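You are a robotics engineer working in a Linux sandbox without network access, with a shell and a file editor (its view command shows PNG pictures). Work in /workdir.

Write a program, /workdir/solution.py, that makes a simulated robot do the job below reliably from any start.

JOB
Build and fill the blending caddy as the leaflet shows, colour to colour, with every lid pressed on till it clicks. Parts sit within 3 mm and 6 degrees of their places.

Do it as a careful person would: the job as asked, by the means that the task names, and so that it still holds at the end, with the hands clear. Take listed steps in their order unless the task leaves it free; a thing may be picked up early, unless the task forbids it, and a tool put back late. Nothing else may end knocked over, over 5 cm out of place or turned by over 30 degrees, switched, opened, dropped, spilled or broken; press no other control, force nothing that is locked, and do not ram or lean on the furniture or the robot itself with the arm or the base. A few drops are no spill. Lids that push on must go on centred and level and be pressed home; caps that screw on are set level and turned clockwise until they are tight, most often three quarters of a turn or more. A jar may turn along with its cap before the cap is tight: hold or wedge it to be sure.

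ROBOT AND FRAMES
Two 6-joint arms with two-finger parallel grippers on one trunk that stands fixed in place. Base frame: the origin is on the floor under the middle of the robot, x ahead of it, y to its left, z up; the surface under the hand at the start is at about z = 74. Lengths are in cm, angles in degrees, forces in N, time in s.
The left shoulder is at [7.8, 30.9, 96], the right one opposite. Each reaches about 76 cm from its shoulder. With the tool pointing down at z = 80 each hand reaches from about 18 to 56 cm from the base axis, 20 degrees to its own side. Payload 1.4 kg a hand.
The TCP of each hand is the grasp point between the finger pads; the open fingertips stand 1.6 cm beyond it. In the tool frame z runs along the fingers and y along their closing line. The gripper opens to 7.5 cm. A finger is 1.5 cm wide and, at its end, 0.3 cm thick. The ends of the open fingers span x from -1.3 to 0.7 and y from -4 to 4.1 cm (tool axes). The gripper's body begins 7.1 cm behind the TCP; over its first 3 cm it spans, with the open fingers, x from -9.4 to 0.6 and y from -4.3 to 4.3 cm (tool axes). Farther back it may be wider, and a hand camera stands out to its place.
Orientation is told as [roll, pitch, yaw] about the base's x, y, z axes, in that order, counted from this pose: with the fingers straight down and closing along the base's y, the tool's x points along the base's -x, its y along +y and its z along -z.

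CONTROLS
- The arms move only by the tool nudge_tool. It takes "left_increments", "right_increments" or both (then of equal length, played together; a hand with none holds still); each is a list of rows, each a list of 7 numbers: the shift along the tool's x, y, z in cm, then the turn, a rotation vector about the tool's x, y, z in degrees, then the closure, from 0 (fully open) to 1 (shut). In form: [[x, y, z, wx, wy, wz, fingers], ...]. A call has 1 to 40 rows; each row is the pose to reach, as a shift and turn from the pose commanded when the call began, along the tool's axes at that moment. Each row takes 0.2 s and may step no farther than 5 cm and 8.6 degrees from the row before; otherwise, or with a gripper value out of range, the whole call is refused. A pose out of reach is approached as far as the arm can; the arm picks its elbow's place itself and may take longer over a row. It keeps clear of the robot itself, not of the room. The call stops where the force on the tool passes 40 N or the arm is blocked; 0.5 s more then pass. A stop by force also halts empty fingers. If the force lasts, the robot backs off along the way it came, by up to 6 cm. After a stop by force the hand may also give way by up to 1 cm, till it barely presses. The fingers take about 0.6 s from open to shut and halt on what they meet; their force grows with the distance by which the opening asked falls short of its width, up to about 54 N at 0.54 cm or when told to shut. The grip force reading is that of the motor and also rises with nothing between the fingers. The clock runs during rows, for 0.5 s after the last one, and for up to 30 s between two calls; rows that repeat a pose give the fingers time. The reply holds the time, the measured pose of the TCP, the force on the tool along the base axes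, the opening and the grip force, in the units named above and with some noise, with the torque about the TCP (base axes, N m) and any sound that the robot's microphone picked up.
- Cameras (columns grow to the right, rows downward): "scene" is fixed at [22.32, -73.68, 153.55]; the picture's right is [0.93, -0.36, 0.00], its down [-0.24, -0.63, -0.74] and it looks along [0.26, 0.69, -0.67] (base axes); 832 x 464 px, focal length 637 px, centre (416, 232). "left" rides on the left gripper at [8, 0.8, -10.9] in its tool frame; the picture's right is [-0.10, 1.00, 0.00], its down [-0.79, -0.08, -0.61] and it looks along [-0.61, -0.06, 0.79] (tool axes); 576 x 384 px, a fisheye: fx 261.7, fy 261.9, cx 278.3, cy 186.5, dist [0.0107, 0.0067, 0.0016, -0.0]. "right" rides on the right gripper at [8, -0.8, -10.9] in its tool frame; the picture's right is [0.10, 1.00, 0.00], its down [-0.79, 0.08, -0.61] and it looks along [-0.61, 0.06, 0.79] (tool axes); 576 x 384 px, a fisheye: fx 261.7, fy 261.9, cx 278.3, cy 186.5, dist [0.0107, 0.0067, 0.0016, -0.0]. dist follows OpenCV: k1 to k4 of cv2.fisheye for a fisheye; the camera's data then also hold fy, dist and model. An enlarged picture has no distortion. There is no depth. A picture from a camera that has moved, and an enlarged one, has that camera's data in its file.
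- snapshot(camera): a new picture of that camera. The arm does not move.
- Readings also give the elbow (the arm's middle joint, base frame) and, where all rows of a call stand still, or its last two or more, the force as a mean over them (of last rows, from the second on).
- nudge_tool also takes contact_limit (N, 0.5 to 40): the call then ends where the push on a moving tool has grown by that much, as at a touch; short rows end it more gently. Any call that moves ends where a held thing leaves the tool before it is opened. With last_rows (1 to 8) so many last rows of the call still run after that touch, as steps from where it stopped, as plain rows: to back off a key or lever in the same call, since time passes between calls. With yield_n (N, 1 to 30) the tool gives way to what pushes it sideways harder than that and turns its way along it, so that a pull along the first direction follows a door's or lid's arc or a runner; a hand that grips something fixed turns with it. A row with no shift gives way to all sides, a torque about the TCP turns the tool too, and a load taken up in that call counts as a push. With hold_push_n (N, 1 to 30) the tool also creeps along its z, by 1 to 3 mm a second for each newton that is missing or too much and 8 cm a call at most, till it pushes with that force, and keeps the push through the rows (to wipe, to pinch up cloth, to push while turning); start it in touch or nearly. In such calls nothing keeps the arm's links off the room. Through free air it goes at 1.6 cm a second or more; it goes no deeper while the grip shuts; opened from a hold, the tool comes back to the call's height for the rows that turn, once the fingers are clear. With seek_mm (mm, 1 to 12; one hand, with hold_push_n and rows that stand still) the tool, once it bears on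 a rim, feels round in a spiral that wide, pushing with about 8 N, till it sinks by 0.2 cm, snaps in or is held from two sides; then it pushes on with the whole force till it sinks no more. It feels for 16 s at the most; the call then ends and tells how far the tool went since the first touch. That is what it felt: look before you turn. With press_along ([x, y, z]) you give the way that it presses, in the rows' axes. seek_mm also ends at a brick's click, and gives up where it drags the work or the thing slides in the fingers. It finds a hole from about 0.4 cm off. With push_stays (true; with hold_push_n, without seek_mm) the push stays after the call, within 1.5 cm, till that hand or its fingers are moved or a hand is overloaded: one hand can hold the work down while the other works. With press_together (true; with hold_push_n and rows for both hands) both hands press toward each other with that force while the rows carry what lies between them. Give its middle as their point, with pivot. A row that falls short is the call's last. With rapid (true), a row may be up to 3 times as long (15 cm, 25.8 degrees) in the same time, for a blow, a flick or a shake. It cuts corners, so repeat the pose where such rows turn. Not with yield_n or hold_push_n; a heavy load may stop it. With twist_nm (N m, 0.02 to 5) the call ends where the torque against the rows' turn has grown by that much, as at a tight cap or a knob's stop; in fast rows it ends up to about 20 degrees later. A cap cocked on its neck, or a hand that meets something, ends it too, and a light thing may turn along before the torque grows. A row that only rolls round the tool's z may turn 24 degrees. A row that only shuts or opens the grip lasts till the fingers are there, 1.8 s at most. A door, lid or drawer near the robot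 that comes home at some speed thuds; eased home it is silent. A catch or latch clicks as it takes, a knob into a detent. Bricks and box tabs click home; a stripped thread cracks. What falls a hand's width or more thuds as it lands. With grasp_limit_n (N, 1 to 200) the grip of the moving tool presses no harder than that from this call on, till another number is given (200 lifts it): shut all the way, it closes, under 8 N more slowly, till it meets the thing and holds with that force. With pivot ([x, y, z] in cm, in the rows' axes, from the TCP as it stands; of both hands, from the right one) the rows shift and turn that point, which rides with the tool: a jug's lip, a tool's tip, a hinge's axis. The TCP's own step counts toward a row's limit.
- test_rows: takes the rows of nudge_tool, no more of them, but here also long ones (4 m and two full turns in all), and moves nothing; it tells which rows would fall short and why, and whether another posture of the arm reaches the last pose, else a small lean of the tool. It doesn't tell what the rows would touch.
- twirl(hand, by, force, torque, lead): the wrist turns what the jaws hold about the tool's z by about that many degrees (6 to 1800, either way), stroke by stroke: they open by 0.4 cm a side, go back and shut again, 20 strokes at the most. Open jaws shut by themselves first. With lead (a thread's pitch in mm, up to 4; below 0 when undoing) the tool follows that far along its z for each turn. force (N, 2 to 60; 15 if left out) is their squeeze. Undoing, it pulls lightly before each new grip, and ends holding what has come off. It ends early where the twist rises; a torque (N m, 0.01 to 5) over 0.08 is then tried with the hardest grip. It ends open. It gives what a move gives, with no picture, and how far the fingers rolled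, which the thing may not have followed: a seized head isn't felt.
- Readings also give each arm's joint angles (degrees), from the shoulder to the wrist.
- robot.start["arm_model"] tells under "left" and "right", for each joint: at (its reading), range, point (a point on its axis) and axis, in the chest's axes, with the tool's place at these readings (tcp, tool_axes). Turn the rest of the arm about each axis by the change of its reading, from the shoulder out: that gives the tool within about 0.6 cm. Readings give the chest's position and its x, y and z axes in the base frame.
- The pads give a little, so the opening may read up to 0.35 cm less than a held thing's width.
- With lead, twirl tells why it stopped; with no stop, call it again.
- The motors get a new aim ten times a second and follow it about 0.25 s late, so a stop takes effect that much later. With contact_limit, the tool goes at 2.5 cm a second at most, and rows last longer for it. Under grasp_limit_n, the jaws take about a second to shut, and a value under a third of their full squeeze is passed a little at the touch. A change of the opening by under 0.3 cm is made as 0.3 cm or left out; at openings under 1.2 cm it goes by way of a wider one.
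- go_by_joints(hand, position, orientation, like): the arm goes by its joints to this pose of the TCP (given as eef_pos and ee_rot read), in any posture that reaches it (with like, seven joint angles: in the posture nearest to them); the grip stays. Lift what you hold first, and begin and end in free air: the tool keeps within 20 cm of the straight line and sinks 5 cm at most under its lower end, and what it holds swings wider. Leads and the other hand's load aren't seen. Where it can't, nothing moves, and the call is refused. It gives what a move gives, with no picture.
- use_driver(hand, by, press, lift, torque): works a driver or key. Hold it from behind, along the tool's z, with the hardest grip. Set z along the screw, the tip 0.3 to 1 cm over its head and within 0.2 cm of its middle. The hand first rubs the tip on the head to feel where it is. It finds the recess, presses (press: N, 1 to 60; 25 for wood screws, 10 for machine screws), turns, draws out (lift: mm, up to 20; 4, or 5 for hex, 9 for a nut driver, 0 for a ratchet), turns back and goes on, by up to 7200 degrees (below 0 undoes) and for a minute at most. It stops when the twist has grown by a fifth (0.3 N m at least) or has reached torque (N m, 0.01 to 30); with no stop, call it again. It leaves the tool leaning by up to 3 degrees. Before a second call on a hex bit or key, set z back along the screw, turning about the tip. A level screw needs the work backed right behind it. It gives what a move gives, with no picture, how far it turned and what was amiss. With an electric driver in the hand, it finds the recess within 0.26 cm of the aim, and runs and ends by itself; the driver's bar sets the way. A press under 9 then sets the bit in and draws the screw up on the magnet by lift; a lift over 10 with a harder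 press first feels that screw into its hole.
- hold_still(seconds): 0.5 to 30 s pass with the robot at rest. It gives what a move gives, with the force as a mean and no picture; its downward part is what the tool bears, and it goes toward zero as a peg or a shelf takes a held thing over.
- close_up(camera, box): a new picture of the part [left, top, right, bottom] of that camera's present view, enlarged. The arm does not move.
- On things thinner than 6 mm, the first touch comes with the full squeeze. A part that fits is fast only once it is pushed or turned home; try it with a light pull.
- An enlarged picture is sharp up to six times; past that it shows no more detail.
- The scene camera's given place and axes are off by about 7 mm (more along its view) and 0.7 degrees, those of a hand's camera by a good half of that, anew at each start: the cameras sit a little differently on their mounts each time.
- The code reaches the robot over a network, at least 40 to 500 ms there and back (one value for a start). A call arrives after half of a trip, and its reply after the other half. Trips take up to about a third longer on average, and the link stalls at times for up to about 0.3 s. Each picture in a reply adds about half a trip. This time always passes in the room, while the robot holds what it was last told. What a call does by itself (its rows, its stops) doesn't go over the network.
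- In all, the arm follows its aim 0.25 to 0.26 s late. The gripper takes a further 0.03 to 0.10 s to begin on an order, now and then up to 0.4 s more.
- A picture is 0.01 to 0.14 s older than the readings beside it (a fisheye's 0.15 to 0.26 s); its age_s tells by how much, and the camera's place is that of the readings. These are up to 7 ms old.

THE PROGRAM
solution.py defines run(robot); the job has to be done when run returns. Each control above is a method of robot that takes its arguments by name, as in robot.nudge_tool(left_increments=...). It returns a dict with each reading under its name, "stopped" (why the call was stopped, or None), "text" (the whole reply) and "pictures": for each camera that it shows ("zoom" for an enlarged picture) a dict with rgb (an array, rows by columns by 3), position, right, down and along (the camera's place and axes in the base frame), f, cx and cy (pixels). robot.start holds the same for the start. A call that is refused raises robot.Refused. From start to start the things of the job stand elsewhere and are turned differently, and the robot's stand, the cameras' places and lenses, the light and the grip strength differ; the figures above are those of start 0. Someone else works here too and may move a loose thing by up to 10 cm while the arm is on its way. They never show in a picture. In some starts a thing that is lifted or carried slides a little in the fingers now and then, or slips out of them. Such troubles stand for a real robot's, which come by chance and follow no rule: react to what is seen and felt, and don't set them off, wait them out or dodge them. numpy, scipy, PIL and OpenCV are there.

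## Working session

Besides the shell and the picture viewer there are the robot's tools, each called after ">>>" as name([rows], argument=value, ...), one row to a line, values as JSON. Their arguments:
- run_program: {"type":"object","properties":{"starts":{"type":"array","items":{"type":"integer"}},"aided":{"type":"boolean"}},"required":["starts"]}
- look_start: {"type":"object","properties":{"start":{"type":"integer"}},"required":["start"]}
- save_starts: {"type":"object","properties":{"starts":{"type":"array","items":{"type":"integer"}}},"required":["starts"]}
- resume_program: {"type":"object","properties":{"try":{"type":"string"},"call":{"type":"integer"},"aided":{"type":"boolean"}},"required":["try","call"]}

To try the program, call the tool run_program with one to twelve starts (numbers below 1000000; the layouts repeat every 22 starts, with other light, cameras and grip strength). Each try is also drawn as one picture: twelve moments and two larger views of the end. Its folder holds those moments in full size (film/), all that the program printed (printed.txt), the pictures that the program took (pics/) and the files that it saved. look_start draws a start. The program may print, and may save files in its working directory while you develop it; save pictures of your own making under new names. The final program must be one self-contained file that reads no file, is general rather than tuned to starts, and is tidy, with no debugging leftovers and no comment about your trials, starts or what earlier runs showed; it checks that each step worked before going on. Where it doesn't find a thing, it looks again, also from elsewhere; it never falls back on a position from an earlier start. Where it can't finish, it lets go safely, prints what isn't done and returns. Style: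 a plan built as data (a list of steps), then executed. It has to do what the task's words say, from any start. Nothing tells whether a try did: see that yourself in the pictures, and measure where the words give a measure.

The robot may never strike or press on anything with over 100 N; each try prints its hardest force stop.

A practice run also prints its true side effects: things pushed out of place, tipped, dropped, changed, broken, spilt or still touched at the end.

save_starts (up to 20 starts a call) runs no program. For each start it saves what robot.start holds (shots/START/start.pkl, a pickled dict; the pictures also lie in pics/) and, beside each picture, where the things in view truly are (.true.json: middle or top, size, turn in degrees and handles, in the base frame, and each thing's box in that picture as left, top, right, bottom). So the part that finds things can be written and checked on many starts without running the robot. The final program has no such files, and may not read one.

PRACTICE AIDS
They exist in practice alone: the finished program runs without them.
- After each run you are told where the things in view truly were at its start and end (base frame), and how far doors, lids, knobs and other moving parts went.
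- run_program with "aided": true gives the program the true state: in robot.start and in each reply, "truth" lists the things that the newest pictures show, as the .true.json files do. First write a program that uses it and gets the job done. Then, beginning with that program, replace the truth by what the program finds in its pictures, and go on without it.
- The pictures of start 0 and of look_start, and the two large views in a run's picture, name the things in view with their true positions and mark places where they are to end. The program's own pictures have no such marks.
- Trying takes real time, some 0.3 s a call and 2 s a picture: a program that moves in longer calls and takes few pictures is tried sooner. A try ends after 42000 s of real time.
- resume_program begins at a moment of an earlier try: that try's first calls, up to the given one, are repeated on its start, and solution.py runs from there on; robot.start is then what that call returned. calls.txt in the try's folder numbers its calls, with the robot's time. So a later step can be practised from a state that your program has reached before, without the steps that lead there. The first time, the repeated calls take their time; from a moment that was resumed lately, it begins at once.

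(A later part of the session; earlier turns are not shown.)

```bash
cd /workdir; cat src/60_scene.py src/70_planner.py
```

```text
# ---------------------------------------------------------------- the table

CELL = 0.5
GRID = np.stack(np.meshgrid(np.arange(14, 72, CELL), np.arange(-62, 62, CELL), 0.0, indexing="ij"), -1)[:, :, 0]


def cell_of(points):
    return np.clip(np.rint((points[..., :2] - GRID[0, 0, :2]) / CELL), 0, np.array(GRID.shape[:2]) - 1).astype(int)


def footprint(points, margin=0.0):
    """The cells of the map that lie under these points' hull or within a margin of it."""
    mask = np.ones(GRID.shape[:2], np.uint8)
    cv2.fillConvexPoly(mask, cv2.convexHull(cell_of(points)[:, ::-1].astype(np.int32)), 0)
    return cv2.distanceTransform(mask, cv2.DIST_L2, 5) * CELL <= margin


def depth_in(mask):
    """For each cell, how far it lies inside the mask (below zero: outside)."""
    inner, outer = (cv2.distanceTransform(m.astype(np.uint8), cv2.DIST_L2, 5) for m in (mask, ~mask))
    return (inner - outer + np.where(mask, -0.5, 0.5)) * CELL


def vote(views, height, test):
    """For each cell, in what share of the views that show it its colour at this height passes the test."""
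    points, yes, total = GRID + Z * height, 0, 0
    for view in views:
        steep = unit(view.eye - points)[..., 2] > 0.5
        seen = steep & view.shows(points.reshape(-1, 3)).reshape(steep.shape)
        yes, total = yes + seen * test(view.colours(points)), total + seen
    return yes / np.maximum(total, 1)


def slab(points, margin, top):
    """The smallest level box round these points, as a shape and its pose."""
    centre, size, angle = cv2.minAreaRect(points[:, :2].astype(np.float32))
    size = np.r_[np.add(size, 2 * margin), top - TABLE]
    return box(size, (0, 0, -size[2] / 2)), flat(*centre, top, rad(angle))


def find_leaflet(views):
    """The board that leans behind the work, by its two rows of drawings, as a list of shape and pose."""
    lean, columns = rot(Y * rad(29)), (15, 5, -5, -15)
    inked = [(0, y + aside, z) for y in columns for z in (5.5, 8, 19) for aside in (-2, 2)]
    blank = [(0, y + aside, z) for y in columns for z in (1.8, 15.2, 24) for aside in (-2, 2)]
    feet = np.array([(x, y, TABLE) for x in np.arange(48, 86, 1.5) for y in np.arange(-40, 46, 1.5)])
    yaws = rad(np.arange(-40, 41, 5))
    scores = np.zeros((len(yaws), len(feet)))
    for view, (k, yaw) in itertools.product(views, enumerate(yaws)):
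        for points, sign in ((inked, 1), (blank, -1)):
            scores[k] += sign * view.lookup(view.ink, feet[:, None] + points @ (rot(Z * yaw) @ lean).T).mean(1)
    k, foot = np.unravel_index(scores.argmax(), scores.shape)
    board = box((3, 45, 33), (0, 0, 15))
    return [(board, pose(rot(Z * yaws[k]) @ lean, feet[foot]))] if scores.max() > 0.8 else []


class Scene:
    """What is known of the things on the table."""

    def __init__(self):
        self.base = Part("base", None, base_shape(), np.eye(4))
        self.parts = {part.name: part for part in kit()}
        self.trays, self.rack, self.leaflet = [], [], []
        self.bare = self.mats = self.table = np.ones(GRID.shape[:2], bool)

    def chart(self, views):
        """Finds the leaflet, the trays, the bare table round the base, and so the table's extent."""
        self.leaflet = find_leaflet(views)
        mat = depth_in(vote(views, MAT, lambda hsv: likeness(hsv, "mat") > 0.5) > 0.45) > 0.7
        count, labels = cv2.connectedComponents((depth_in(mat) > -4).astype(np.uint8))
        mats = [GRID[mat & (labels == k)] for k in range(1, count)]
        self.trays, self.mats = [slab(cells, 1.3, MAT) for cells in mats if len(cells) * CELL ** 2 > 60], mat
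        plain = vote(views, TABLE, lambda hsv: (hsv[..., 1] < 0.13) & (hsv[..., 2] > 0.36)) > 0.45
        plain |= footprint(apply(self.base.T, self.base.shape.points), 1.0)
        labels = cv2.connectedComponents((depth_in(plain) > 1).astype(np.uint8))[1]
        self.bare = depth_in(labels == labels[tuple(cell_of(self.base.T[:3, 3]))]) > -1.2
        trays = [apply(T, shape.points) for shape, T in self.trays]
        self.table = footprint(np.vstack([GRID[self.bare], *trays]), 0.0)
        for points in trays + [apply(T, shape.points) for shape, T in self.leaflet]:
            self.bare &= ~footprint(points)

    def loose(self, without=()):
        return [part for part in self.parts.values()
                if part.carrier is None and part.local is not None and part not in without]

    def seat_of(self, part):
        """A part's seat in the base's frame, moved along with the part that is to bear it."""
        support = self.parts.get(part.support)
        if support is None or support.carrier is not self.base:
            return part.seat
        return levelled(support.local, 0) @ inv(levelled(support.seat, 0)) @ part.seat

    def caddy(self, without=(), awaited=None):
        """The base and what has been set on it, as one shape.

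        Edges at which two parts touch are left out, and those that an awaited part is to meet count the most.
        """
        parts = [part for part in self.parts.values() if part.carrier is self.base and part not in without]
        whole = joined([(self.base.shape, np.eye(4))] + [(part.shape, part.local) for part in parts])
        owners = np.repeat([self.base] + parts, [len(part.shape.rows) for part in [self.base] + parts])
        points, weights = whole.rows[:, :3], whole.rows[:, 15]
        for part in parts:
            weights *= np.where(owners == part, 0.3, ~part.touches(points, part.local))
        if awaited:
            weights[awaited.touches(points, self.seat_of(awaited))] *= 6
        whole.rows = whole.rows[weights > 0]
        return whole

    def ground(self):
        """What fingertips may come very close to."""
        base = [(self.base.shape, self.base.T)] if self.base.local is not None else []
        return joined([(TABLETOP, np.eye(4))] + base + self.trays + self.rack + self.leaflet)

    def things(self, without=()):
        """The parts that are in no hand."""
        parts = self.loose(without)
        parts += [part for part in self.parts.values() if part.carrier is self.base and part not in without]
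        return joined([(TABLETOP, shift(-9 * Z))] + [(part.shape, part.T) for part in parts])

    def fixtures(self, without=()):
        """The solids of the parts that are in no hand, and of the rack."""
        return self.things(without).solids[1:] + [solid for shape, T in self.rack for solid in placed(shape.solids, T)]

    def blockers(self, without=()):
        """The solids that may hide a part from a camera."""
        there = self.base.local is not None and self.base not in without
        return self.fixtures(without) + (placed(self.base.shape.solids, self.base.T) if there else [])

    def taken(self, points, without=()):
        """Which of these points are in or just over another known thing."""
        solids = self.fixtures(without)
        return np.min([outside(points, solid) for solid in solids] or [np.full(len(points), 9)], axis=0) < 0.25

    def vacant(self, cells, without=()):
        """For each cell of the map, how far it lies inside these cells and from the loose parts."""
        cells = cells & self.table & (GRID[..., 0] > 20)
        for part in self.loose(without):
            cells = cells & ~footprint(apply(part.T, part.shape.points), 0.5)
        return depth_in(cells)

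    def clearings(self, part):
        """Spots near a part's seat where there is room to lay it down, each with the map of that room."""
        seat, spots = (self.base.T @ part.seat)[:3, 3], []
        beside = ~footprint(apply(self.base.T, self.base.shape.points), 0.5)
        for cells, height in ((self.bare, TABLE), (self.mats, MAT)):
            depth = self.vacant(cells & beside, [part])
            spots += [(spot + Z * height, depth) for spot in GRID[::8, ::8][depth[::8, ::8] > 3.2]]
        return sorted(spots, key=lambda entry: norm(entry[0] - seat))[:24]

    def lying(self, part, T):
        """The ways in which a small part seen at T may lie: flat, or leaning on the edge of a tray."""
        for shape, tray in self.trays:
            local, half = apply(inv(tray), T[:3, 3])[:2], shape.points[:, :2].max(0)
            out = local - np.clip(local, 1 - half, half - 1)
            if norm(out) < 3.5:
                leaning = turned(levelled(T, TABLE + 0.65), np.cross(Z, unit(tray[:3, :2] @ out)) * rad(20), T[:3, 3])
                return [levelled(T, MAT)] + [leaning] * int(norm(out) > 0) + [levelled(T, TABLE)] * int(norm(out) > 2)
        return [levelled(T, TABLE)]

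    def posts(self, views):
        """The likeliest poses of boards that stand on a tray, by where all views see wood at several heights."""
        wood = np.mean([vote(views, MAT + height, lambda hsv: likeness(hsv, "wood")) for height in (2, 3.5, 5, 6.5)], 0)
        free = (depth_in(self.mats) > -3) & ~self.taken((GRID + Z * (MAT + 3)).reshape(-1, 3)).reshape(wood.shape)
        yaws, board, found = rad(np.arange(0, 180, 10)), np.linspace(-2 * Y, 2 * Y, 7), []
        cells = GRID[free]
        scores = np.array([sum(weight * wood[tuple(cell_of(cells[:, None] + (board + X * x) @ rot(Z * yaw).T).T)].mean(0)
                               for x, weight in ((0, 1), (-2, -0.3), (2, -0.3))) for yaw in yaws])
        while len(found) < 5 and scores.size and scores.max() > 0.3:
            k, cell = np.unravel_index(scores.argmax(), scores.shape)
            found.append(flat(*cells[cell, :2], MAT, yaws[k]))
            scores[:, norm(cells - cells[cell], axis=1) < 4] = 0
        return found

    def guesses(self, part, views, cells):
        """The merit, view and pose of each fit of a part that is worth a closer look."""
        rest, small = shift(Z * part.kind.foot), part.kind in (CUBE, LID)
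        spots = GRID[cells]
        spots = spots[~self.taken(spots + apply(rest, part.centre), [part])]
        solids, fits = self.blockers([part]), []
        posts = self.posts(views) if part.kind is UPRIGHT else []
        if part.kind is BLENDER:
            solids = solids + [hull(corners((200, 200, 1), Z * (part.kind.foot + HANDLE - 0.9)))]
        for view in views:
            for T in posts or candidates(view, part.shape, rest, spots, 2 if part.kind is RAIL else 4, solids):
                for guess in self.lying(part, T) if small else [T]:
                    found = fit(view, part.shape, guess, spread(0.4, 0.3, 5 if small else 1.5, 7), solids)
                    if found.good(0.4, 20):
                        fits.append((merit(found) - 0.005 * norm(view.eye - T[:3, 3]), view, found.T))
        return fits

    def spot(self, parts, views, cells):
        """Gives each of these parts the likeliest place on these cells that no other part has."""
        ranked = []
        for part in parts:
            part.put(None)
        for part in parts:
            fits = self.guesses(part, views, cells)
            for score, view, T in fits:
                backing = [s for s, other, U in fits if other is not view and norm(U[:2, 3] - T[:2, 3]) < 1.8]
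                ranked.append((score + 0.4 * max(backing + [0.2]), part, T))
        for _, part, T in sorted(ranked, key=lambda entry: -entry[0]):
            if part.local is None and not self.taken(apply(T, part.centre)[None])[0]:
                part.put(T)

    def recognise(self, part, view, around, radius):
        """The best fit in a near view of a part that may lie in any way within a radius of a point."""
        solids, spots = self.blockers([part]), GRID[self.table & (norm(GRID[..., :2] - around[:2], axis=2) < radius)]
        below = joined([(self.ground(), np.eye(4)), (self.things([part]), np.eye(4))])

        def tried(T):
            middle = apply(T, part.centre)
            sigma = hinged(np.eye(3), T[:3, 3] - middle) @ spread(0.3, 1, 6, 4 if part.kind is RAIL else 9)
            sigma[:3, 2] = 1.2 * unit(middle - view.eye)
            found = fit(view, part.shape, T, sigma, solids)
            afloat = max(room(below, part.shape, found.T), TABLE - apply(found.T, part.shape.points)[:, 2].min())
            found.share *= np.clip(1.6 - afloat, 0, 1) * (1 if tilt_of(found.T) < 0.5 else 0.93)
            found.share *= min(1, found.count / 120) if part.kind in (UPRIGHT, RAIL) else 1
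            found.share *= not self.taken(apply(found.T, part.centre)[None], [part])[0] or part.kind is BLENDER
            return found

        fits = [Fit(np.eye(4))]
        for rest in [shift(Z * part.kind.foot)] + [raised(T, MAT) for T in part.rests() if tilt_of(T) > 0.5]:
            for T in candidates(view, part.shape, rest, spots, 2, solids):
                yaws = range(0, 360, 180 if part.kind is UPRIGHT else 30) if 1 < tilt_of(T) < 2 else (0, 30, 60)
                yaws = yaws[:1] if part.kind is RAIL else yaws
                fits += [tried(turned(T, Z * rad(yaw), apply(T, part.centre))) for yaw in yaws]
            if max(fits, key=merit).good(0.88):
                break
        for _ in range(2):
            best = max(fits, key=merit)
            if best.good(0.3, 10) and not best.good(0.9):
                leans = [rot(Z * k * math.pi / 4) @ X * rad(8 if part.kind is RAIL else 20) for k in range(8)]
                fits += [tried(turned(best.T, lean, apply(best.T, part.centre))) for lean in leans]
        return max(fits, key=merit)

    def hints(self, part, views):
        """A few points at which wide views show something like a part that is lying in any way."""
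        solids, fits, points = self.blockers([part]), [], []
        spots = GRID[self.table]
        rests = [shift(Z * part.kind.foot)] + [raised(T, MAT) for T in part.rests() if tilt_of(T) > 0.5]
        for view, rest in itertools.product(views, rests):
            for T in candidates(view, part.shape, rest, spots, 2, solids):
                fits.append(fit(view, part.shape, T, spread(0.5, 0.6, 5, 10), solids))
        for found in sorted(fits, key=merit, reverse=True):
            point = apply(found.T, part.centre)
            if all(norm(point - other) > 5 for other in points):
                points.append(point)
        return points[:3]

    def spot_all(self, views):
        """Finds the rail, the blenders that hang side by side in their rack, and then the rest."""
        blenders = [part for part in self.parts.values() if part.kind is BLENDER]
        self.spot([self.parts["rail"]] + blenders, views, self.table)
        seen = {part: part.T[:3, 3] for part in blenders if part.local is not None}
        row = max(([part for part in seen if norm(seen[part] - point) < 20] for point in seen.values()), key=len, default=[])
        if len(row) > 2:
            self.spot([part for part in blenders if part not in row], views,
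                      footprint(np.array([seen[part] for part in row]), 6))
            feet = np.array([part.T[:3, 3] for part in blenders if part.local is not None])
            along = np.linalg.svd(feet[:, :2] - feet[:, :2].mean(0))[2][0]
            top = flat(*feet[:, :2].mean(0), np.median(feet[:, 2]) + HANDLE, math.atan2(along[1], along[0]))
            self.rack = [(box((25, 4.4, 7), -3.5 * Z), top)]
        self.spot([part for part in self.parts.values() if part.kind in (CUBE, LID, UPRIGHT)], views, self.table)


TABLETOP = box((200, 200, 10), (0, 0, TABLE - 5))


# ---------------------------------------------------------------- planning

CHANCE = np.random.default_rng(0)


@dataclass
class Grip:
    """A way to take a thing: the tool's pose in the thing's frame, and the gap before and after closing."""
    arm: Arm
    G: np.ndarray
    width: float
    opening: float
    cost: float


@dataclass
class Place:
    T: np.ndarray
    cost: float


def cost_of(option):
    return option.cost


def turns_of(kind):
    return [pose(rot(Z * 2 * math.pi * k / kind.turns)) for k in range(kind.turns)]


def nearest_turn(kind, T, like):
    """Of the poses that look the same as T, the one that is nearest to another."""
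    return min((T @ turn for turn in turns_of(kind)), key=lambda U: norm(between(U, like)[3:]))


def depth_of(tool, part):
    """How far the fingertips reach below the top of a part."""
    return apply(part.T, part.shape.points)[:, 2].max() - apply(tool, FINGERTIP)[:, 2].min()


class Planner:
    """Judges poses and paths of a hand among the things that are there.

    Its margins grow with care; whim adds chance to its costs, so that a new try need not repeat a failed one.
    """

    def __init__(self, scene, without=(), care=1.0, whim=0.0):
        self.scene, self.ground, self.things = scene, scene.ground(), scene.things(without)
        self.care, self.whim = care, whim

    def reaches(self, arm, q, gap):
        return (slack(q) > rad(3) * self.care
                and clearance(apply(chain(arm.root, q)[0], hand_shape(gap).points), TRUNK) > 0.6 * self.care - 0.3)

    def strain(self, arm, T, gap, lift):
        """How awkward it is to stand at T with this opening and to rise from there."""
        gap, postures = round(gap, 1), [arm.joints(T), arm.joints(raised(T, lift))]
        if not all(self.reaches(arm, q, gap) for q in postures):
            return math.inf
        hand = hand_shape(gap)
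        clear = min(room(self.ground, hand, T) + 0.4, room(self.things, hand, T) + 0.3)
        if clear < 0.3 * self.care:
            return math.inf
        return (0.4 * (rad(12) / min(map(slack, postures))) ** 2 + (0.45 / clear) ** 3 + 0.2 * postures[0][5] ** 2
                + (tilt_of(T @ pose(DOWN)) / rad(25)) ** 2 + self.whim * CHANCE.random())

    def grips(self, arm, part):
        """The ways in which a hand can take a part as it lies."""
        for (yaw, width, tips, bite), turn in itertools.product(part.kind.pinches, turns_of(part.kind)):
            frame = part.T @ turn @ flat(0, 0, tips + bite / 2, yaw)
            across = frame[:3, 1].copy()
            if abs(across[2]) > 0.6:
                continue
            ahead = unit(np.cross(across, Z))
            frame[:3, :3] = np.c_[ahead, across, np.cross(ahead, across)]
            for pitch in rad(np.arange(-60, 61, 5)):
                best = Grip(arm, None, width, 0, math.inf)
                for higher, spare in itertools.product((0, 0.25, 0.35 * bite), (1.4, 0.9, 0.6)):
                    T, cost = frame @ pinch(Z * (higher - bite / 2), 0, pitch, bite - higher), 0.4 / spare + 4 * higher
                    if slack(arm.joints(T)) < 0:
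                        break
                    if cost + 0.3 < best.cost:
                        cost += self.strain(arm, T, width + spare, part.kind.entry + 2.5)
                        best = min(best, Grip(arm, inv(part.T) @ T, width, width + spare, cost), key=cost_of)
                if best.G is not None:
                    yield best

    def setting(self, arm, part, G, width):
        """The easiest way round in which a part held by G goes to its seat, in the base's frame."""
        options, lift = [], 0.25 * (part.kind is CUBE)
        grazing = max(0, 0.6 - unit(apply(G, arm.camera[:3, 3]) - part.centre)[2]) * (part.kind in (CUBE, LID))
        for turn in turns_of(part.kind):
            seat = self.scene.seat_of(part) @ turn
            T = raised(self.scene.base.T @ seat, lift) @ G
            options.append(Place(seat, self.strain(arm, T, width + 0.5, part.kind.entry + 2) + 40 * grazing ** 2))
        return min(options, key=cost_of)

    def staging(self, arm, part, G, width):
        """The easiest pose, as nearly upright as may be, in which a part held by G is laid on the table."""
        best, seat = Place(None, math.inf), (self.scene.base.T @ part.seat)[:3, 3]
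        for rest, turn in itertools.product(part.rests(), turns_of(part.kind)):
            drop = max(0, 0.1 - apply(rest @ turn @ G, hand_shape(round(width, 1)).points)[:, 2].min())
            if drop > 0.9 or tilt_of(rest @ turn @ G @ pose(DOWN)) > rad(65):
                continue
            for (spot, depth), yaw in itertools.product(self.clearings(part), range(0, 360, 30)):
                T = flat(*spot, rad(yaw)) @ rest @ turn
                cost = 40 * tilt_of(rest) + 10 * drop + 0.1 * norm(spot - seat)
                if cost + 1 < best.cost and depth[tuple(cell_of(apply(T, part.shape.points)).T)].min() > 0.8:
                    cost += self.strain(arm, raised(T @ G, drop + 0.1), width + 0.6, 3)
                    best = min(best, Place(T, cost), key=cost_of)
        return best

    @functools.lru_cache(1)
    def clearings(self, part):
        return self.scene.clearings(part)

    def best_grip(self, arms, part):
        """The grip that takes a part to its seat most easily, or else to where it can be taken anew."""
        grips = sorted((grip for arm in arms for grip in self.grips(arm, part)), key=cost_of)
        for sequel in (self.setting, self.staging):
            best, least, known = None, math.inf, {}
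            for grip in itertools.takewhile(lambda grip: grip.cost < least, grips):
                alike = (grip.arm.side, grip.width, *np.round(grip.G[2], 1))
                if alike not in known:
                    known[alike] = sequel(grip.arm, part, grip.G, grip.width).cost
                if grip.cost + known[alike] < least:
                    best, least = grip, grip.cost + known[alike]
            if best:
                return best
        raise Trouble(f"there is no way to take the {part.name} to its place")

    def vantages(self, arms, point):
        """Postures in which a hand's camera looks down on a point, the easiest first and each from another side."""
        options, eyes = [], []
        for arm, yaw, pitch, height in itertools.product(arms, range(0, 360, 30), range(-45, 31, 15), (13, 18)):
            T = pinch(np.r_[point[:2], TABLE + 1], rad(yaw), rad(pitch), 0) @ shift(-Z * height)
            if room(self.things, hand_shape(OPEN), T) > 2.5:
                options.append((self.strain(arm, T, OPEN, 0) + 0.1 * height, arm, T))
        for cost, arm, T in sorted(options, key=lambda option: option[0]):
            eye = apply(T, arm.camera[:3, 3])
            if cost < math.inf and all(norm(eye - other) > 11 for other in eyes):
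                eyes.append(eye)
                yield arm, arm.joints(T)

    def way(self, arm, goal, load=None):
        """The postures of the lowest clear way to a goal posture."""
        gap = round(max(arm.gap, OPEN * (1 - arm.closure)), 1)
        moving = joined([(hand_shape(gap), np.eye(4))] + ([(load.shape, load.local)] if load else []))
        fixed = joined([(self.ground, np.eye(4)), (self.things, np.eye(4))])

        def over(q, height):
            T, out = arm.pose_at(q), rot(Z * q[0]) @ X
            tries = (arm.joints(shift(out * k + Z * max(0, height - T[2, 3])) @ T) for k in sorted(range(-12, 9), key=abs))
            return next((p for p in tries if self.reaches(arm, p, gap)), q)

        def clear(q):
            return room(fixed, moving, arm.pose_at(q)) if self.reaches(arm, q, gap) else -1

        ends = [room(fixed, moving, arm.pose_at(q)) for q in (arm.q, goal)]
        lowest = min(arm.T[2, 3], arm.pose_at(goal)[2, 3])
        for rise, roundabout in itertools.product((0, 1.5, 3, 5, 7.5, 10, 13, 17, 22), (0, 1)):
            way = [arm.q, over(arm.q, lowest + rise), over(goal, lowest + rise), goal]
            if roundabout:
                middle = arm.pose_at((way[1] + way[2]) / 2)
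                way.insert(2, over(arm.joints(shift((5, 0, 0)) @ middle), lowest + rise))
            samples = [q for a, b in zip(way, way[1:]) for q in arm.ramp(a, b, 1.5) if norm(b - a) > 1e-3]
            needs = [min(1.5, *[0.8 * end + 0.4 * norm(between(arm.pose_at(q), arm.pose_at(p))[:2]) - 0.1
                                for end, p in zip(ends, (arm.q, goal))]) for q in samples]
            if all(clear(q) > need for q, need in zip(samples, needs)):
                return [b for a, b in zip(way, way[1:]) if norm(b - a) > 1e-3] or [goal]
        raise Trouble("there is no clear way for the arm")


def way_for_base(scene, roots, heading):
    """Poses along which to slide the base, keeping about its heading, until each arm reaches its share with ease."""
    depth = scene.vacant(scene.bare)
    rim = np.vstack([np.linspace(a, b, 14) for a, b, _ in Shape().sides((0, 0, 0), np.array((25.2, 13)))])
    shares = (np.array([(x, POCKET_ROW, 0) for x in (-2 * PITCH, 2 * PITCH)]),
              np.array([(x, SLOT_ROW, 0) for x in (-SLOT_X, SLOT_X)]))
    start = np.r_[scene.base.T[:2, 3], yaw_of(scene.base.T)]

    def lay(points, places):
        c, s = np.cos(places[..., 2:]), np.sin(places[..., 2:])
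        return np.stack([places[..., :1] + c * points[:, 0] - s * points[:, 1],
                         places[..., 1:2] + s * points[:, 0] + c * points[:, 1]], -1)

    def along(moves, count):
        t = np.linspace(0, 1, count + 1)[1:, None]
        return start + np.concatenate([moves[:, None, :3] * t, moves[:, None, :3] + moves[:, None, 3:] * t], 1)

    def cost(moves):
        places = along(moves, 8)
        cells = cell_of(lay(rim, places))
        squeezed = np.maximum(0, np.linspace(0.2, 2, 16) - depth[cells[..., 0], cells[..., 1]].min(2))
        total = 30 * (squeezed ** 2).sum(1) + 0.5 * norm(moves.reshape(-1, 2, 3) * (1, 1, 25), axis=2).sum(1)
        total += 20 * np.maximum(0, deg(np.abs(wrap(places[:, -1, 2] - heading))) - 20)
        for points, root in zip(shares, roots):
            points = lay(points, places[:, -1])
            total += (np.maximum(0, norm(points - root[:2], axis=2) - 45) ** 2).sum(1)
            total += (np.maximum(0, 28 - points[..., 0]) ** 2).sum(1)
        return total

    random, sigma = np.random.default_rng(0), np.array([8, 4, 0.15] * 2)
    moves = np.vstack([np.zeros(6), random.normal((-6, 0, 0) * 2, sigma, (2500, 6))])
    for size in (0.4, 0.2, 0.1, 0.05):
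        best = moves[np.argsort(cost(moves))[:20]]
        moves = np.vstack([best, np.repeat(best, 40, 0) + size * sigma * random.normal(size=(800, 6))])
    if cost(np.zeros((1, 6)))[0] < 1.3 * cost(best[:1])[0] + 40:
        return []
    return [flat(x, y, BASE_TOP, yaw) for x, y, yaw in along(best[:1], 6)[0]]
```

```bash
cd /workdir; cat src/75_hands.py
```

```text
# ---------------------------------------------------------------- looking

LOOKOUTS = rad([[25, 8, 84, 85, 0, 0], [10, 28, 65, 75, 0, 0], [-16, 28, 65, 75, 0, 0], [-42, 28, 65, 75, 0, 0],
                [-32, 10, 84, 83, 0, 0]])
WIDE_BOX, FINGER_BOX = (110, 0, 446, 260), (180, 90, 376, 286)


class Hands:
    """Both arms: how they get about, and what they find out with their cameras."""

    def __init__(self, robot):
        self.arms = [Arm(robot, side) for side in ("left", "right")]
        self.scene = Scene()
        self.base = self.scene.base
        self.heading = 0.0
        self.setbacks = 0

    def planner(self, without=(), care=1.0):
        return Planner(self.scene, without, care, whim=2.0 * self.setbacks)

    def load(self, arm):
        return next((part for part in self.scene.parts.values() if part.carrier is arm), None)

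    def park(self, arm):
        if norm(arm.aim - arm.posture(REST)) > 0.1:
            arm.swing(self.planner(care=0.3).way(arm, arm.posture(REST), self.load(arm)))

    def travel(self, arm, q):
        self.park(self.arms[arm is self.arms[0]])
        load = self.load(arm)
        arm.swing(self.planner(care=0.3).way(arm, q, load), pace=2.5 if load else 3.5, rest=3)

    def check_hold(self, arm):
        part = self.load(arm)
        if part and arm.gap < arm.width - 0.5:
            part.lose()
            raise Trouble(f"the {part.name} has slipped from the hand")

    def back_off(self):
        """After a setback: lifts the hands clear, and gives up the place of whatever has left them."""
        for arm in self.arms:
            with contextlib.suppress(Trouble):
                arm.play([arm.aim] * 4)
            with contextlib.suppress(Trouble):
                self.check_hold(arm)
            if arm.T[2, 3] < TABLE + 18:
                with contextlib.suppress(Trouble):
                    arm.glide(raised(arm.T, 2 + (self.load(arm).kind.entry if self.load(arm) else 1)), lead=0)

    # ------------------------------------------------------------ from afar

    def sweep(self):
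        """Wide views of the whole table, each with the arm that took it."""
        views = []
        for arm in self.arms:
            for q in LOOKOUTS + rad(CHANCE.normal(size=LOOKOUTS.shape) * (4, 1, 1, 0, 2, 8)) * min(self.setbacks, 1):
                arm.swing([arm.posture(q)], rest=3)
                views.append((arm, arm.enlarge(WIDE_BOX)))
                if arm.mount_share < 0.9 and q[0] < 0:
                    self.find_fingers(arm)
            arm.swing([arm.posture(REST)])
        return views

    @staticmethod
    def find_fingers(arm):
        """Measures how the camera sits on the hand."""
        view = arm.enlarge(FINGER_BOX)
        view.T, view.eye, view.covers = view.held_at, view.held_at[:3, 3], []
        found = fit(view, fingers_shape(view.gap), np.eye(4), spread(0.4, 0.4, 0.25, 0.25))
        if found.good() and found.share > arm.mount_share:
            arm.mount, arm.mount_share = inv(found.T), found.share

    def find_base(self, view):
        """The best fit of the caddy anywhere in a view."""
        mounted = [part for part in self.scene.parts.values() if part.carrier is self.base]
        solids, caddy = self.scene.blockers(mounted + [self.base]), self.scene.caddy()
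        fits = [fit(view, caddy, T, spread(0.8, 1.5, 3, 4), solids)
                for T in candidates(view, self.base.shape, shift(Z * BASE_TOP), GRID.reshape(-1, 3), 3)]
        return max(fits, key=lambda found: found.count, default=Fit(None))

    def calibrate(self, views):
        """Finds the offsets of the joints that make all views agree on one level base."""
        records = []
        for arm, view in views:
            found = self.find_base(arm.place(view))
            if found.good(0.75, 150):
                doubt = 4 * np.linalg.inv(found.information + 1e-6 * np.eye(6)) + spread(0.1, 0.1, 0.25, 0.25) ** 2
                records.append((arm, view, inv(view.T) @ found.T, np.linalg.cholesky(np.linalg.inv(doubt)).T))
                self.base.put(found.T)
        if len({arm.side for arm, *_ in records}) < 2:
            raise Trouble("the base was not seen from both hands")

        def misses(x):
            self.arms[0].offsets, self.arms[1].offsets = x[:6], x[6:12]
            self.base.put(flat(x[12], x[13], BASE_TOP, x[14]))
            return np.concatenate([x[:12] / rad(2)] + [
                weight @ between(arm.pose_at(view.q) @ arm.mount @ view.held_at @ seen, self.base.T)
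                for arm, view, seen, weight in records])

        first = np.r_[np.zeros(12), self.base.T[:2, 3], yaw_of(self.base.T)]
        misses(least_squares(misses, first, loss="soft_l1", f_scale=2).x)

    def survey(self):
        for arm in self.arms:
            arm.swing([arm.posture(REST)])
        views = self.sweep()
        if not all(arm.mount_share for arm in self.arms):
            raise Trouble("the fingers are not seen clearly")
        self.calibrate(views)
        self.heading = yaw_of(self.base.T)
        views = [arm.place(view) for arm, view in views]
        self.scene.chart(views)
        self.scene.spot_all(views)

    def overlook(self, point, radius, count):
        """Views of the table round a point from several sides, each taken with an empty hand."""
        arms = [arm for arm in self.arms if not self.load(arm)]
        for arm, q in itertools.islice(self.planner().vantages(arms, point), count):
            self.travel(arm, q)
            yield arm.look(corners((2 * radius, 2 * radius, 0), (*point[:2], MAT)))

    def look_all_over(self):
        for arm in self.arms:
            self.park(arm)
        return [view for _, view in self.sweep()]

    def search(self, part):
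        """Looks for a part round the place where it last was, and then wherever its colour shows."""
        def places():
            if part.last is not None:
                yield part.last, 14
            yield from ((point, 6) for point in self.scene.hints(part, self.look_all_over()))

        for point, radius in places():
            best = Fit(None)
            for view in self.overlook(point, radius, 3):
                best = max(best, self.scene.recognise(part, view, point, radius), key=merit)
                if best.good(0.8, 40):
                    break
            if best.good(0.65):
                return part.put(best.T)
        raise Trouble(f"the {part.name} is not to be found")

    def search_base(self):
        """Looks for the base, if it has gone missing."""
        def views():
            yield from self.overlook(self.base.last, 20, 2)
            yield from self.look_all_over()

        if self.base.last is None:
            return
        for view in views():
            found = self.find_base(view)
            if found.good(0.65, 120):
                self.base.last = None
                return self.base.put(levelled(found.T, BASE_TOP))
        raise Trouble("the base is not to be found")

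    # ------------------------------------------------------------ from near by

    def see_caddy(self, view, first, without=(), awaited=None):
        """Fits the caddy to a view: the first from this side, or one that follows it."""
        others = [part for part in (*map(self.load, self.arms), *without) if part]
        solids = [solid for part in others + self.scene.loose() for solid in placed(part.shape.solids, part.T)]
        guess = levelled(self.base.T, BASE_TOP) if first else self.base.T
        caddy = self.scene.caddy(without, awaited)
        sigmas = (spread(0.15, 0.15, 0.4, 0.4), spread(0.6, 0.4, 1, 1.5), spread(1.2, 0.5, 1.5, 4))
        best = Fit(None)
        for sigma in sigmas[1:] if first else sigmas[:2]:
            found = fit(view, caddy, guess, sigma, solids)
            best = found if found.share > best.share + 0.05 else best
            if best.good(0.72):
                break
        if not best.good(0.6 if first else 0.5):
            self.base.last = self.base.middle
            raise Trouble("the base is not where it was")
        self.base.put(best.T)

    def see_whole_caddy(self, arm, without=()):
        self.see_caddy(arm.look(apply(self.base.T, self.base.shape.points)), True, without)

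    def see_held(self, view, part):
        """Fits a held part, which may have slid between the fingers or swung about their closing line."""
        arm, solids, best = part.carrier, self.scene.blockers(), Fit(None)
        self.check_hold(arm)
        steps = hinged(arm.T[:3, :3], part.T[:3, 3] - apply(arm.T, Z))
        for slide, swing in ((0.15, 2), (0.5, 10), (1, 25)):
            sigma = steps * (slide, 0.08, slide, rad(1), rad(swing), rad(1))
            best = max(best, fit(view, part.shape, part.T, sigma, solids, glare=0.3), key=merit)
            if best.good(0.85, 20):
                break
        if not best.good(0.62, 20):
            raise Trouble(f"the {part.name} is not seen in the hand")
        part.put(best.T, arm)

    def see_loose(self, view, part):
        """Fits a loose part to a near view; says whether it is there."""
        solids = self.scene.blockers([part])
        sigma = spread(0.5, 0.3, 4 if part.kind in (CUBE, LID) else 1.2, 2 if part.kind is RAIL else 6)
        best = fit(view, part.shape, part.T, sigma, solids)
        if not best.good(0.7 if part.kind in (BLENDER, UPRIGHT) else 0.85):
            best = max(best, self.scene.recognise(part, view, part.middle, 3.5), key=merit)
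        if best.good(0.62, 45):
            part.put(nearest_turn(part.kind, fit(view, part.shape, best.T, 0.5 * sigma, solids, False).T, part.T))
        return best.good(0.62, 45)

    def see_neighbours(self, view, part):
        for other in self.scene.loose([part]):
            if other.kind is not RAIL and norm(other.middle - part.middle) < 9 and view.shows(other.middle)[0]:
                found = fit(view, other.shape, other.T, spread(0.6, 0.3, 3, 6), self.scene.blockers([other]))
                if found.good(0.8, 40):
                    other.put(found.T)

    def see_seated(self, view, part):
        """Fits a part that has been set on the caddy; gives the fit and how far it is from its seat."""
        self.see_caddy(view, False, [part])
        solids, seat = self.scene.blockers([part]), self.base.T @ self.scene.seat_of(part)
        steps = hinged(np.eye(3), part.T[:3, 3] - part.middle)
        found = fit(view, part.shape, part.T, steps @ spread(0.12, 0.15, 1.5, 1.5), solids, glare=0.2)
        if not found.good(0.85):
            loose = fit(view, part.shape, part.T, steps @ spread(0.3, 0.4, 6, 4), solids, glare=0.2)
            found = loose if loose.share > found.share + 0.1 else found
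        found.T = nearest_turn(part.kind, found.T, seat)
        return found, between(seat, found.T) * (1, 1, 1, 1, 1, part.kind is not BLENDER)
```

```bash
cd /workdir; cat src/80_builder.py src/90_plan.py; cat dev/hook.py
```

```text
# ---------------------------------------------------------------- doing the job

class Builder(Hands):
    """The steps of the job. Each can be begun again after a setback."""

    def draw_base(self):
        """Slides the base to where the arms reach all of it with ease, as far as that can be done."""
        for _ in range(4):
            self.search_base()
            way = way_for_base(self.scene, [arm.root for arm in self.arms], self.heading)
            if not way:
                return
            try:
                self.drag(way)
            except Trouble as trouble:
                print(f"Sliding the base: {trouble}.")
                self.base.last = self.base.middle
                self.back_off()

    def drag(self, way):
        """Pinches the base in two of its pockets, takes some of its weight and slides it along."""
        planner, options = self.planner(), []
        for arm, x, yaw, pitch in itertools.product(self.arms, (-PITCH, 0, PITCH), (1, -1), range(-30, 31, 10)):
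            G = pinch(np.array((x, POCKET_ROW, -0.5)), yaw * math.pi / 2, rad(pitch), 0.5)
            strains = [planner.strain(arm, raised(T @ G, 1), 7.0, 2) for T in [self.base.T] + way[1::2]]
            count = int(np.isfinite(np.cumsum(strains)).sum())
            if count > 1:
                options.append((np.mean(strains[:count]) + abs(x) - 5 * count, arm, G, 2 * count - 2))
        if not options:
            raise Trouble("no hand reaches the base")
        _, arm, G, count = min(options, key=lambda option: option[0])
        arm.open_to(7.0)
        self.travel(arm, arm.joints(raised(self.base.T @ G, 3)))
        self.see_whole_caddy(arm)
        self.close_in(arm, self.base.T @ G, 0.9)
        hold = inv(levelled(self.base.T, BASE_TOP)) @ arm.T
        try:
            arm.grip(2 * PITCH - 3.43, 54)
            start = arm.T
            for T in [levelled(self.base.T, BASE_TOP)] * 2 + way[:count] + way[count - 1:count]:
                height = min(arm.T[2, 3] + 0.03 * (arm.force[2] + 4.5), start[2, 3] + 0.3)
                arm.glide(raised(T @ hold, height - start[2, 3]), 0.5, 1)
            arm.glide(arm.T, lead=0)
        finally:
            self.base.put(levelled(arm.T @ inv(hold), BASE_TOP))
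            arm.open_to(6.2)
        arm.glide(raised(arm.T, 3.5), lead=0)
        self.see_whole_caddy(arm)

    @staticmethod
    def close_in(arm, T, height):
        """Brings open fingers down round a thing from this far above."""
        arm.glide(raised(T, height))
        arm.settle(raised(T, height), Z, 0.12)
        arm.glide(T, 0.5, contact_limit=12)
        arm.settle(T, Z, 0.07, 2)

    def fit_in(self, name):
        """Brings a part to its seat from wherever it is, and makes sure of it there."""
        part = self.scene.parts[name]
        self.search_base()
        if part.carrier in self.arms and self.setbacks % 2 == 0:
            self.lay_down(part)
        for _ in range(5):
            if part.local is None:
                self.search(part)
            if part.carrier is None:
                self.pick(part)
            if part.carrier is self.base:
                self.review(part)
            elif self.setting(part).cost < math.inf:
                self.insert(part)
            else:
                self.lay_down(part)
            if part.carrier is self.base and part.kind is LID and not part.fast:
                self.press(part)
            if part.fast:
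                return
        raise Trouble(f"the {name} is not in its place")

    def pick(self, part):
        for _ in range(4):
            grip, before = self.planner([part]).best_grip(self.arms, part), part.T
            arm, T = grip.arm, part.T @ grip.G
            arm.open_to(grip.opening)
            self.travel(arm, arm.joints(raised(T, depth_of(T, part) + 1.5)))
            view = arm.look(part.surroundings(4))
            if not self.see_loose(view, part):
                part.lose()
                raise Trouble(f"the {part.name} is not where it was")
            self.see_neighbours(view, part)
            clear = room(self.scene.things([part]), hand_shape(round(grip.opening, 1)), part.T @ grip.G)
            if norm(between(before, part.T) * (1, 1, 1, 8, 8, 8)) < 1.5 and clear > 0.1:
                break
        self.close_in(arm, part.T @ grip.G, depth_of(part.T @ grip.G, part) + 0.5)
        try:
            arm.grip(grip.width, part.kind.squeeze)
        except Trouble:
            arm.open_to(grip.opening)
            raise
        part.local, part.carrier = inv(grip.G), arm
        arm.glide(raised(arm.T, part.kind.entry + 1.2), 0.6)
        self.see_held(arm.look(part.surroundings(0.5)), part)

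    def setting(self, part):
        return Planner(self.scene, care=0.4).setting(part.carrier, part, inv(part.local), part.carrier.width)

    def line_up(self, part, seat):
        """Measures the held part and its place in one picture."""
        around = apply(self.base.T @ seat, corners((8, 8, 0), Z * part.kind.entry))
        view = part.carrier.look(np.vstack([apply(part.T, part.shape.points), around]))
        self.see_held(view, part)
        self.see_caddy(view, False, awaited=part)
        if self.setting(part).cost == math.inf:
            raise Trouble(f"the {part.name} cannot be set in as it is held")

    def insert(self, part):
        """Lines a held part up with its seat and lowers it; where it meets a rim, lifts it and lines it up anew."""
        arm, entry, seat = part.carrier, part.kind.entry, self.setting(part).T

        def above(height, aside=(0, 0, 0)):
            return raised(self.base.T @ shift(aside) @ seat, height) @ inv(part.local)

        self.travel(arm, arm.joints(above(entry + 1.8)))
        self.see_whole_caddy(arm)
        self.line_up(part, seat)
        arm.glide(above(entry + 0.45))
        arm.settle(above(entry + 0.45), part.local[:3, 3], 0.1)
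        self.line_up(part, seat)
        arm.heard = ""
        for peck in range(8):
            aside = rot(Z * 2.4 * peck) @ X * 0.08 * (peck > 2)
            arm.glide(above(entry + 0.2, aside), lead=1 if peck == 0 else 0)
            arm.settle(above(entry + 0.2, aside), part.local[:3, 3], 0.04, 5)
            if self.lower(arm, above(0, aside), entry, 4.5 + 0.5 * peck) < 0.55 * entry:
                break
            arm.glide(above(entry + 0.3), lead=0)
            self.line_up(part, seat)
        else:
            raise Trouble(f"the {part.name} does not go in")
        self.check_hold(arm)
        self.let_go(part, self.base.T @ seat, self.base)
        part.fast = part.kind is LID and "snap" in arm.heard
        self.inspect(arm, part)

    @staticmethod
    def lower(arm, T, entry, force):
        """Lowers the tool towards T until something bears it; gives the height above T at which that is."""
        rest, before = arm.force[2], math.inf
        for _ in range(24):
            height, push = between(T, arm.T)[2], arm.force[2] - rest
            if push > force and (before - height < 0.1 or push > 2 * force) or height < -0.8:
                break
            step = 0.2 if height > entry - 0.4 else np.clip(0.5 * height, 0.2, 0.8)
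            arm.glide(raised(T, height - step), 0.4, 3)
            before = height
        return height

    @staticmethod
    def let_go(part, T, carrier=None):
        arm = part.carrier
        arm.glide(arm.T, lead=0.3)
        part.put(T, carrier)
        arm.open_to(arm.gap + 0.7)
        arm.glide(raised(arm.T, max(3, depth_of(arm.T, part) + 1.5)), lead=0)

    def lay_down(self, part):
        """Lays a held part on a clear spot, from where it can be taken anew."""
        arm, G = part.carrier, inv(part.local)
        T = self.planner(care=0.4).staging(arm, part, G, arm.width).T
        if T is None:
            raise Trouble(f"there is no room to lay the {part.name} down")
        self.travel(arm, arm.joints(raised(T @ G, 2)))
        with contextlib.suppress(Trouble):
            self.see_held(arm.look(part.surroundings(0.5)), part)
        if part.carrier is arm:
            arm.settle(raised(T @ inv(part.local), 1.2), part.local[:3, 3], 0.15)
            self.lower(arm, T @ inv(part.local), 0, 3.5)
            self.let_go(part, T)

    def inspect(self, arm, part):
        """Checks that a part sits in its place; one that does not counts as loose again."""
        view = arm.look(part.surroundings(3.5))
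        found, miss = self.see_seated(view, part)
        if not found.good():
            part.lose()
            raise Trouble(f"the {part.name} is not seen in its place")
        if norm(miss[:2]) > 0.28 or miss[2] > 0.32 + 0.1 * (part.kind is LID) or norm(miss[3:]) > rad(5):
            part.fast = False
            part.put(found.T)
            raise Trouble(f"the {part.name} sits awry")
        T = nearest_turn(part.kind, self.base.T @ self.scene.seat_of(part), found.T)
        if part.kind is not LID:
            sigma = spread(0.15 if part.kind is BLENDER else 0.04, 0.015, 0.1, 0.3 if part.kind is RAIL else 1)
            T = fit(view, part.shape, T, sigma, self.scene.blockers([part]), glare=0.2).T
        part.local = levelled(inv(self.base.T) @ T, part.seat[2, 3])
        part.fast |= part.kind is not LID

    def review(self, part):
        """Goes back to a part on the caddy to inspect it."""
        arms = [arm for arm in self.arms if not self.load(arm)]
        for arm, q in itertools.islice(self.planner().vantages(arms, part.middle), 1):
            self.travel(arm, q)
            self.see_whole_caddy(arm, [part])
            self.inspect(arm, part)

    def press(self, part):
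        """Presses on the middle of a lid with the shut fingers until it clicks."""
        planner, options = self.planner([part]), []
        for arm, yaw, pitch in itertools.product(self.arms, range(0, 360, 30), range(-30, 31, 10)):
            G = pinch(Z * 1.1, rad(yaw), rad(pitch), 0)
            q = arm.joints(part.T @ G)
            effort = np.abs(arm.torques(q, Z * 25)[3:]).max() ** 2 + 0.5 * norm(q - arm.q)
            options.append((planner.strain(arm, raised(part.T @ G, 0.7), 0.0, 2) + effort, arm, G))
        cost, arm, G = min(options, key=lambda option: option[0])
        if cost == math.inf:
            raise Trouble(f"no hand reaches the {part.name}")
        arm.open_to(0)
        self.travel(arm, arm.joints(raised(part.T @ G, 2.5)))
        self.see_whole_caddy(arm, [part])
        self.inspect(arm, part)
        arm.glide(raised(part.T @ G, 0.6))
        arm.settle(raised(part.T @ G, 0.6), 1.6 * Z, 0.08)
        rest, arm.heard = arm.force[2], ""
        self.lower(arm, part.T @ G, 0, 3)
        for _ in range(8):
            if "snap" in arm.heard or arm.force[2] - rest > 30:
                break
            arm.play([arm.aim + arm.torques(arm.q, -Z * 5) / STIFFNESS * t for t in (0.5, 1, 1, 1)])
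        part.fast = "snap" in arm.heard
        arm.glide(raised(arm.T, 2.5), lead=0)
        if not part.fast:
            raise Trouble(f"the {part.name} has not clicked")

    def check_caddy(self):
        """Looks the finished caddy over, and sees again to any part that does not show in its place."""
        doubtful = {part for part in self.scene.parts.values() if not part.fast}
        if not doubtful:
            self.search_base()
            doubtful = set(self.scene.parts.values())
            for x in (-PITCH, PITCH):
                for view in self.overlook(apply(self.base.T, X * x), 14, 1):
                    self.see_caddy(view, True)
                    doubtful -= {part for part in doubtful if self.shows_seated(view, part)}
        for part in self.scene.parts.values():
            if part in doubtful:
                self.fit_in(part.name)

    def shows_seated(self, view, part):
        """Whether what is to be seen of a part lies where it should."""
        found = fit(view, part.shape, part.T, spread(0.08, 0.08, 1, 1), self.scene.blockers([part]))
        return found.good(0.6, 10) or part.kind is CUBE

    def stand_clear(self):
        """Lays down whatever is still held and takes the hands away."""
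        for arm in self.arms:
            if self.load(arm):
                self.lay_down(self.load(arm))
        for arm in self.arms:
            self.park(arm)


# ---------------------------------------------------------------- the plan

@dataclass(frozen=True)
class Step:
    words: str
    action: object
    arguments: tuple = ()
    tries: int = 9


PLAN = [
    Step("find the parts", Builder.survey, tries=3),
    Step("draw the base within reach", Builder.draw_base, tries=2),
    *[Step(f"set the {colour} ink cube in its pocket", Builder.fit_in, (f"{colour} cube",)) for colour in COLOURS],
    *[Step(f"press the {colour} lid on", Builder.fit_in, (f"{colour} lid",)) for colour in COLOURS],
    *[Step(f"stand the {nth} upright in its slot", Builder.fit_in, (f"{nth} upright",)) for nth in ("first", "second")],
    Step("lay the rail on the uprights", Builder.fit_in, ("rail",)),
    *[Step(f"hang the {colour} blender in the rail", Builder.fit_in, (f"{colour} blender",)) for colour in COLOURS],
    Step("look the caddy over", Builder.check_caddy, tries=4),
]
LAST_STEP = Step("take the hands clear", Builder.stand_clear, tries=4)


def perform(builder, step):
    """Tries a step until it has worked; says whether it has."""
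    for setbacks in range(step.tries):
        builder.setbacks = setbacks
        try:
            step.action(builder, *step.arguments)
            return True
        except Trouble as trouble:
            print(f"Trying to {step.words}: {trouble}.")
            builder.back_off()
    return False


def run(robot):
    builder, left = Builder(robot), list(PLAN)
    while left and perform(builder, left[0]):
        left.pop(0)
    if not perform(builder, LAST_STEP):
        left.append(LAST_STEP)
    print("Not done: " + "; ".join(step.words for step in left) if left else "Done: the caddy is built and filled.")

# ================= development hook =================
import pickle, time, os, traceback
np.set_printoptions(precision=2,suppress=True,linewidth=200)
_log=open('log.txt','w'); _print=print
def print(*a,**k):
    k.pop('flush',0); _print(*a,**k,file=_log,flush=True)
    if str(a[0]).startswith(('Trying','Sliding','Not done','Done')): _print(*a)
class D: n=0; fits=[]; truth=None; B=None; t0=time.time(); views=[]; keep=True
def mm(s): return '[%s|%s]'%(' '.join('%.1f'%(10*x) for x in s[:3]),' '.join('%.1f'%deg(x) for x in s[3:]))
_fit=fit
def fit(view,shape,guess,sigma,solids=(),*a,**k):
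    f=_fit(view,shape,guess,sigma,solids,*a,**k); view.last=(shape,f,solids); return f
def _draw(view):
    im=np.clip(255*(np.maximum(view.image,0)/max(0.5,np.percentile(view.image,99)))**0.75,0,255).astype('u1')[:,:,::-1].copy()
    for shape,f,solids in view.shown:
        idx,P,px,*_=visible_edges(view,shape,f.T,solids); hit=dict(zip(f.debug[0],f.debug[4])) if hasattr(f,'debug') else {}
        for i,p in zip(idx,px): cv2.circle(im,(int(p[0]*8),int(p[1]*8)),8,(0,255,0) if hit.get(i,0)>0.5 else (0,0,255),-1,cv2.LINE_AA,3)
    cv2.imwrite('v%03d.jpg'%view.n,im,[1,88])
_enl=Arm.enlarge
def enlarge(self,box):
    rb=self.robot; box_=box
    class R:
        def close_up(s,**k):
            r=rb.close_up(**k); D.truth=r.get('truth'); D.pic=r['pictures']['zoom']; return r
    self.robot=R()
    try: v=_enl(self,box)
    finally: self.robot=rb
    D.n+=1; v.n=D.n; v.shown=[]; v.side=self.side
    if D.keep:
        p=dict(D.pic); p['rgb']=cv2.imencode('.jpg',p['rgb'],[1,97])[1]
        pickle.dump(dict(pic=p,side=self.side,white=self.white,T=v.T,tool=self.T,q=v.q,gap=v.gap,truth=D.truth,state=_state()),open('v%03d.pkl'%D.n,'wb'))
    return v
def _state():
    B=D.B; return dict(base=B.base.local,parts={k:(p.local,getattr(p.carrier,'side',None) or (p.carrier and 'base')) for k,p in B.scene.parts.items()},
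        trays=[(s.vertices,T) for s,T in B.scene.trays],rack=[(s.vertices,T) for s,T in B.scene.rack],arms={a.side:(a.offsets,a.mount,a.root) for a in B.arms})
Arm.enlarge=enlarge
def _see(name):
    old=getattr(Builder,name)
    def new(self,view,*a,**k):
        p=self.base if name=='see_caddy' else a[0]; T0=p.T; view.last=None
        try: return old(self,view,*a,**k)
        finally:
            if view.last and p.local is not None:
                shape,f,solids=view.last
                if name=='see_seated': return_=None
                view.shown.append(view.last); _draw(view); s=between(T0,f.T if name=='see_seated' else p.T)
                if name=='see_held' and p.carrier is not None: R=p.carrier.T[:3,:3]; s=np.r_[R.T@s[:3],R.T@s[3:]]
                print(f'    v{view.n} {name[4:]} {f.share:.2f}/{f.count:.0f} {mm(s)}')
    setattr(Builder,name,new)
for _n in('see_caddy','see_held','see_loose'): _see(_n)
_rec=Scene.recognise
def recognise(self,part,view,*a):
    t=time.process_time(); f=_rec(self,part,view,*a)
    if hasattr(f,'debug'): view.shown.append((part.shape,f,self.blockers([part]))); _draw(view)
    print(f'    v{view.n} recognise {part.name} {f.share:.2f}/{f.count:.0f} at',apply(f.T,part.centre),'tilt %.0f'%deg(tilt_of(f.T)),'cpu %.1f'%(time.process_time()-t),true_abs(part)); return f
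Scene.recognise=recognise
def true_name(part):
    w=part.name.split(); return 'tool rail' if w[0]=='rail' else 'wooden upright' if w[1]=='upright' else w[0]+' '+{'cube':'ink cube','lid':'lid','blender':'mini blender'}[w[1]]
def true_abs(part): return ' '.join(f"TRUE {t['centre']} tilt {t['tilt']}" for t in D.truth or () if t['name']==true_name(part))
def true_rel(part):
    if not D.truth: return ''
    nm=true_name(part)
    b=[t for t in D.truth if t['name']=='caddy base']; c=[t for t in D.truth if t['name']==nm]
    if not b or not c: return ''
    B=flat(*b[0]['centre'][:2],76,rad(b[0]['yaw'])); o=[]
    for t in c: o.append((apply(inv(B),t['centre'])-part.seat[:3,3]-Z*t['size'][2]/2,t))
    d,t=min(o,key=lambda e:norm(e[0])); return f" TRUE {10*d} yaw {(t['yaw']-b[0]['yaw']+45)%90-45:.0f} tilt {t['tilt']}"
_lu=Builder.line_up
def line_up(self,part,seat):
    _lu(self,part,seat); print('   line',mm(between(seat,inv(self.base.T)@part.T)),true_rel(part))
Builder.line_up=line_up
_ss=Builder.see_seated
def see_seated(self,view,part):
    r=_ss(self,view,part); view.shown.append((part.shape,r[0],self.scene.blockers([part]))); _draw(view); print(f'   v{view.n} seated',f'{r[0].share:.2f}/{r[0].count:.0f}',mm(r[1]),true_rel(part)); return r
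Builder.see_seated=see_seated
_lo=Builder.lower
def lower(arm,T,entry,force):
    h=_lo(arm,T,entry,force); print('   lower %.2f of %.2f'%(h,entry),mm(between(T,arm.T)),'F',arm.force.round(1)); return h
Builder.lower=staticmethod(lower)
_play=Arm.play
def play(self,path,**o):
    try: _play(self,path,**o)
    except Trouble as e: print('   !play',e); raise
    finally:
        extra=[l for l in self.reply['text'].split('\n') if l.startswith('heard')]
        if extra: print('   heard',extra,'F',self.force.round(1))
        if D.verbose and D.verbose(): print('      .',len(path),self.T[:3,3],'lead',deg(self.aim-self.q).round(1),'F',self.force.round(1),'gap',self.gap)
Arm.play=play
def _in(*names):
    import sys; f=sys._getframe()
    while f:
        if f.f_code.co_name in names: return True
        f=f.f_back
D.verbose=None
def _step(name):
    old=getattr(Builder,name)
    def new(self,*a,**k):
        D.B=self; print(f'{name} {getattr(a[0],"name","") if a else ""} t={max(x.reply["t"] for x in self.arms):.0f} real={time.time()-D.t0:.0f} cpu={time.process_time():.0f}',flush=True); return old(self,*a,**k)
    setattr(Builder,name,new)
for _n in('drag','pick','insert','press','search','lay_down','review','look_all_over'): _step(_n)
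_bg=Planner.best_grip
def best_grip(self,*a,**k):
    g=_bg(self,*a,**k); print(f'   grip {g.arm.side} pitch {-deg(tilt_of(g.G@pose(DOWN)))*np.sign(g.G[2,0]):.0f} width {g.width} open {g.opening:.1f} cost {g.cost:.1f} at',a[1].T[:3,3],'tilt %.0f'%deg(tilt_of(a[1].T))); return g
Planner.best_grip=best_grip
_init=Builder.__init__
def init(self,robot): D.B=self; _init(self,robot)
Builder.__init__=init
_run=run
def run(robot):
    try: _run(robot)
    except Exception: print('CRASH',traceback.format_exc()); raise
    print('END t=%.0f real=%.0f cpu=%.0f'%(max(a.reply['t'] for a in D.B.arms),time.time()-D.t0,time.process_time()))
```

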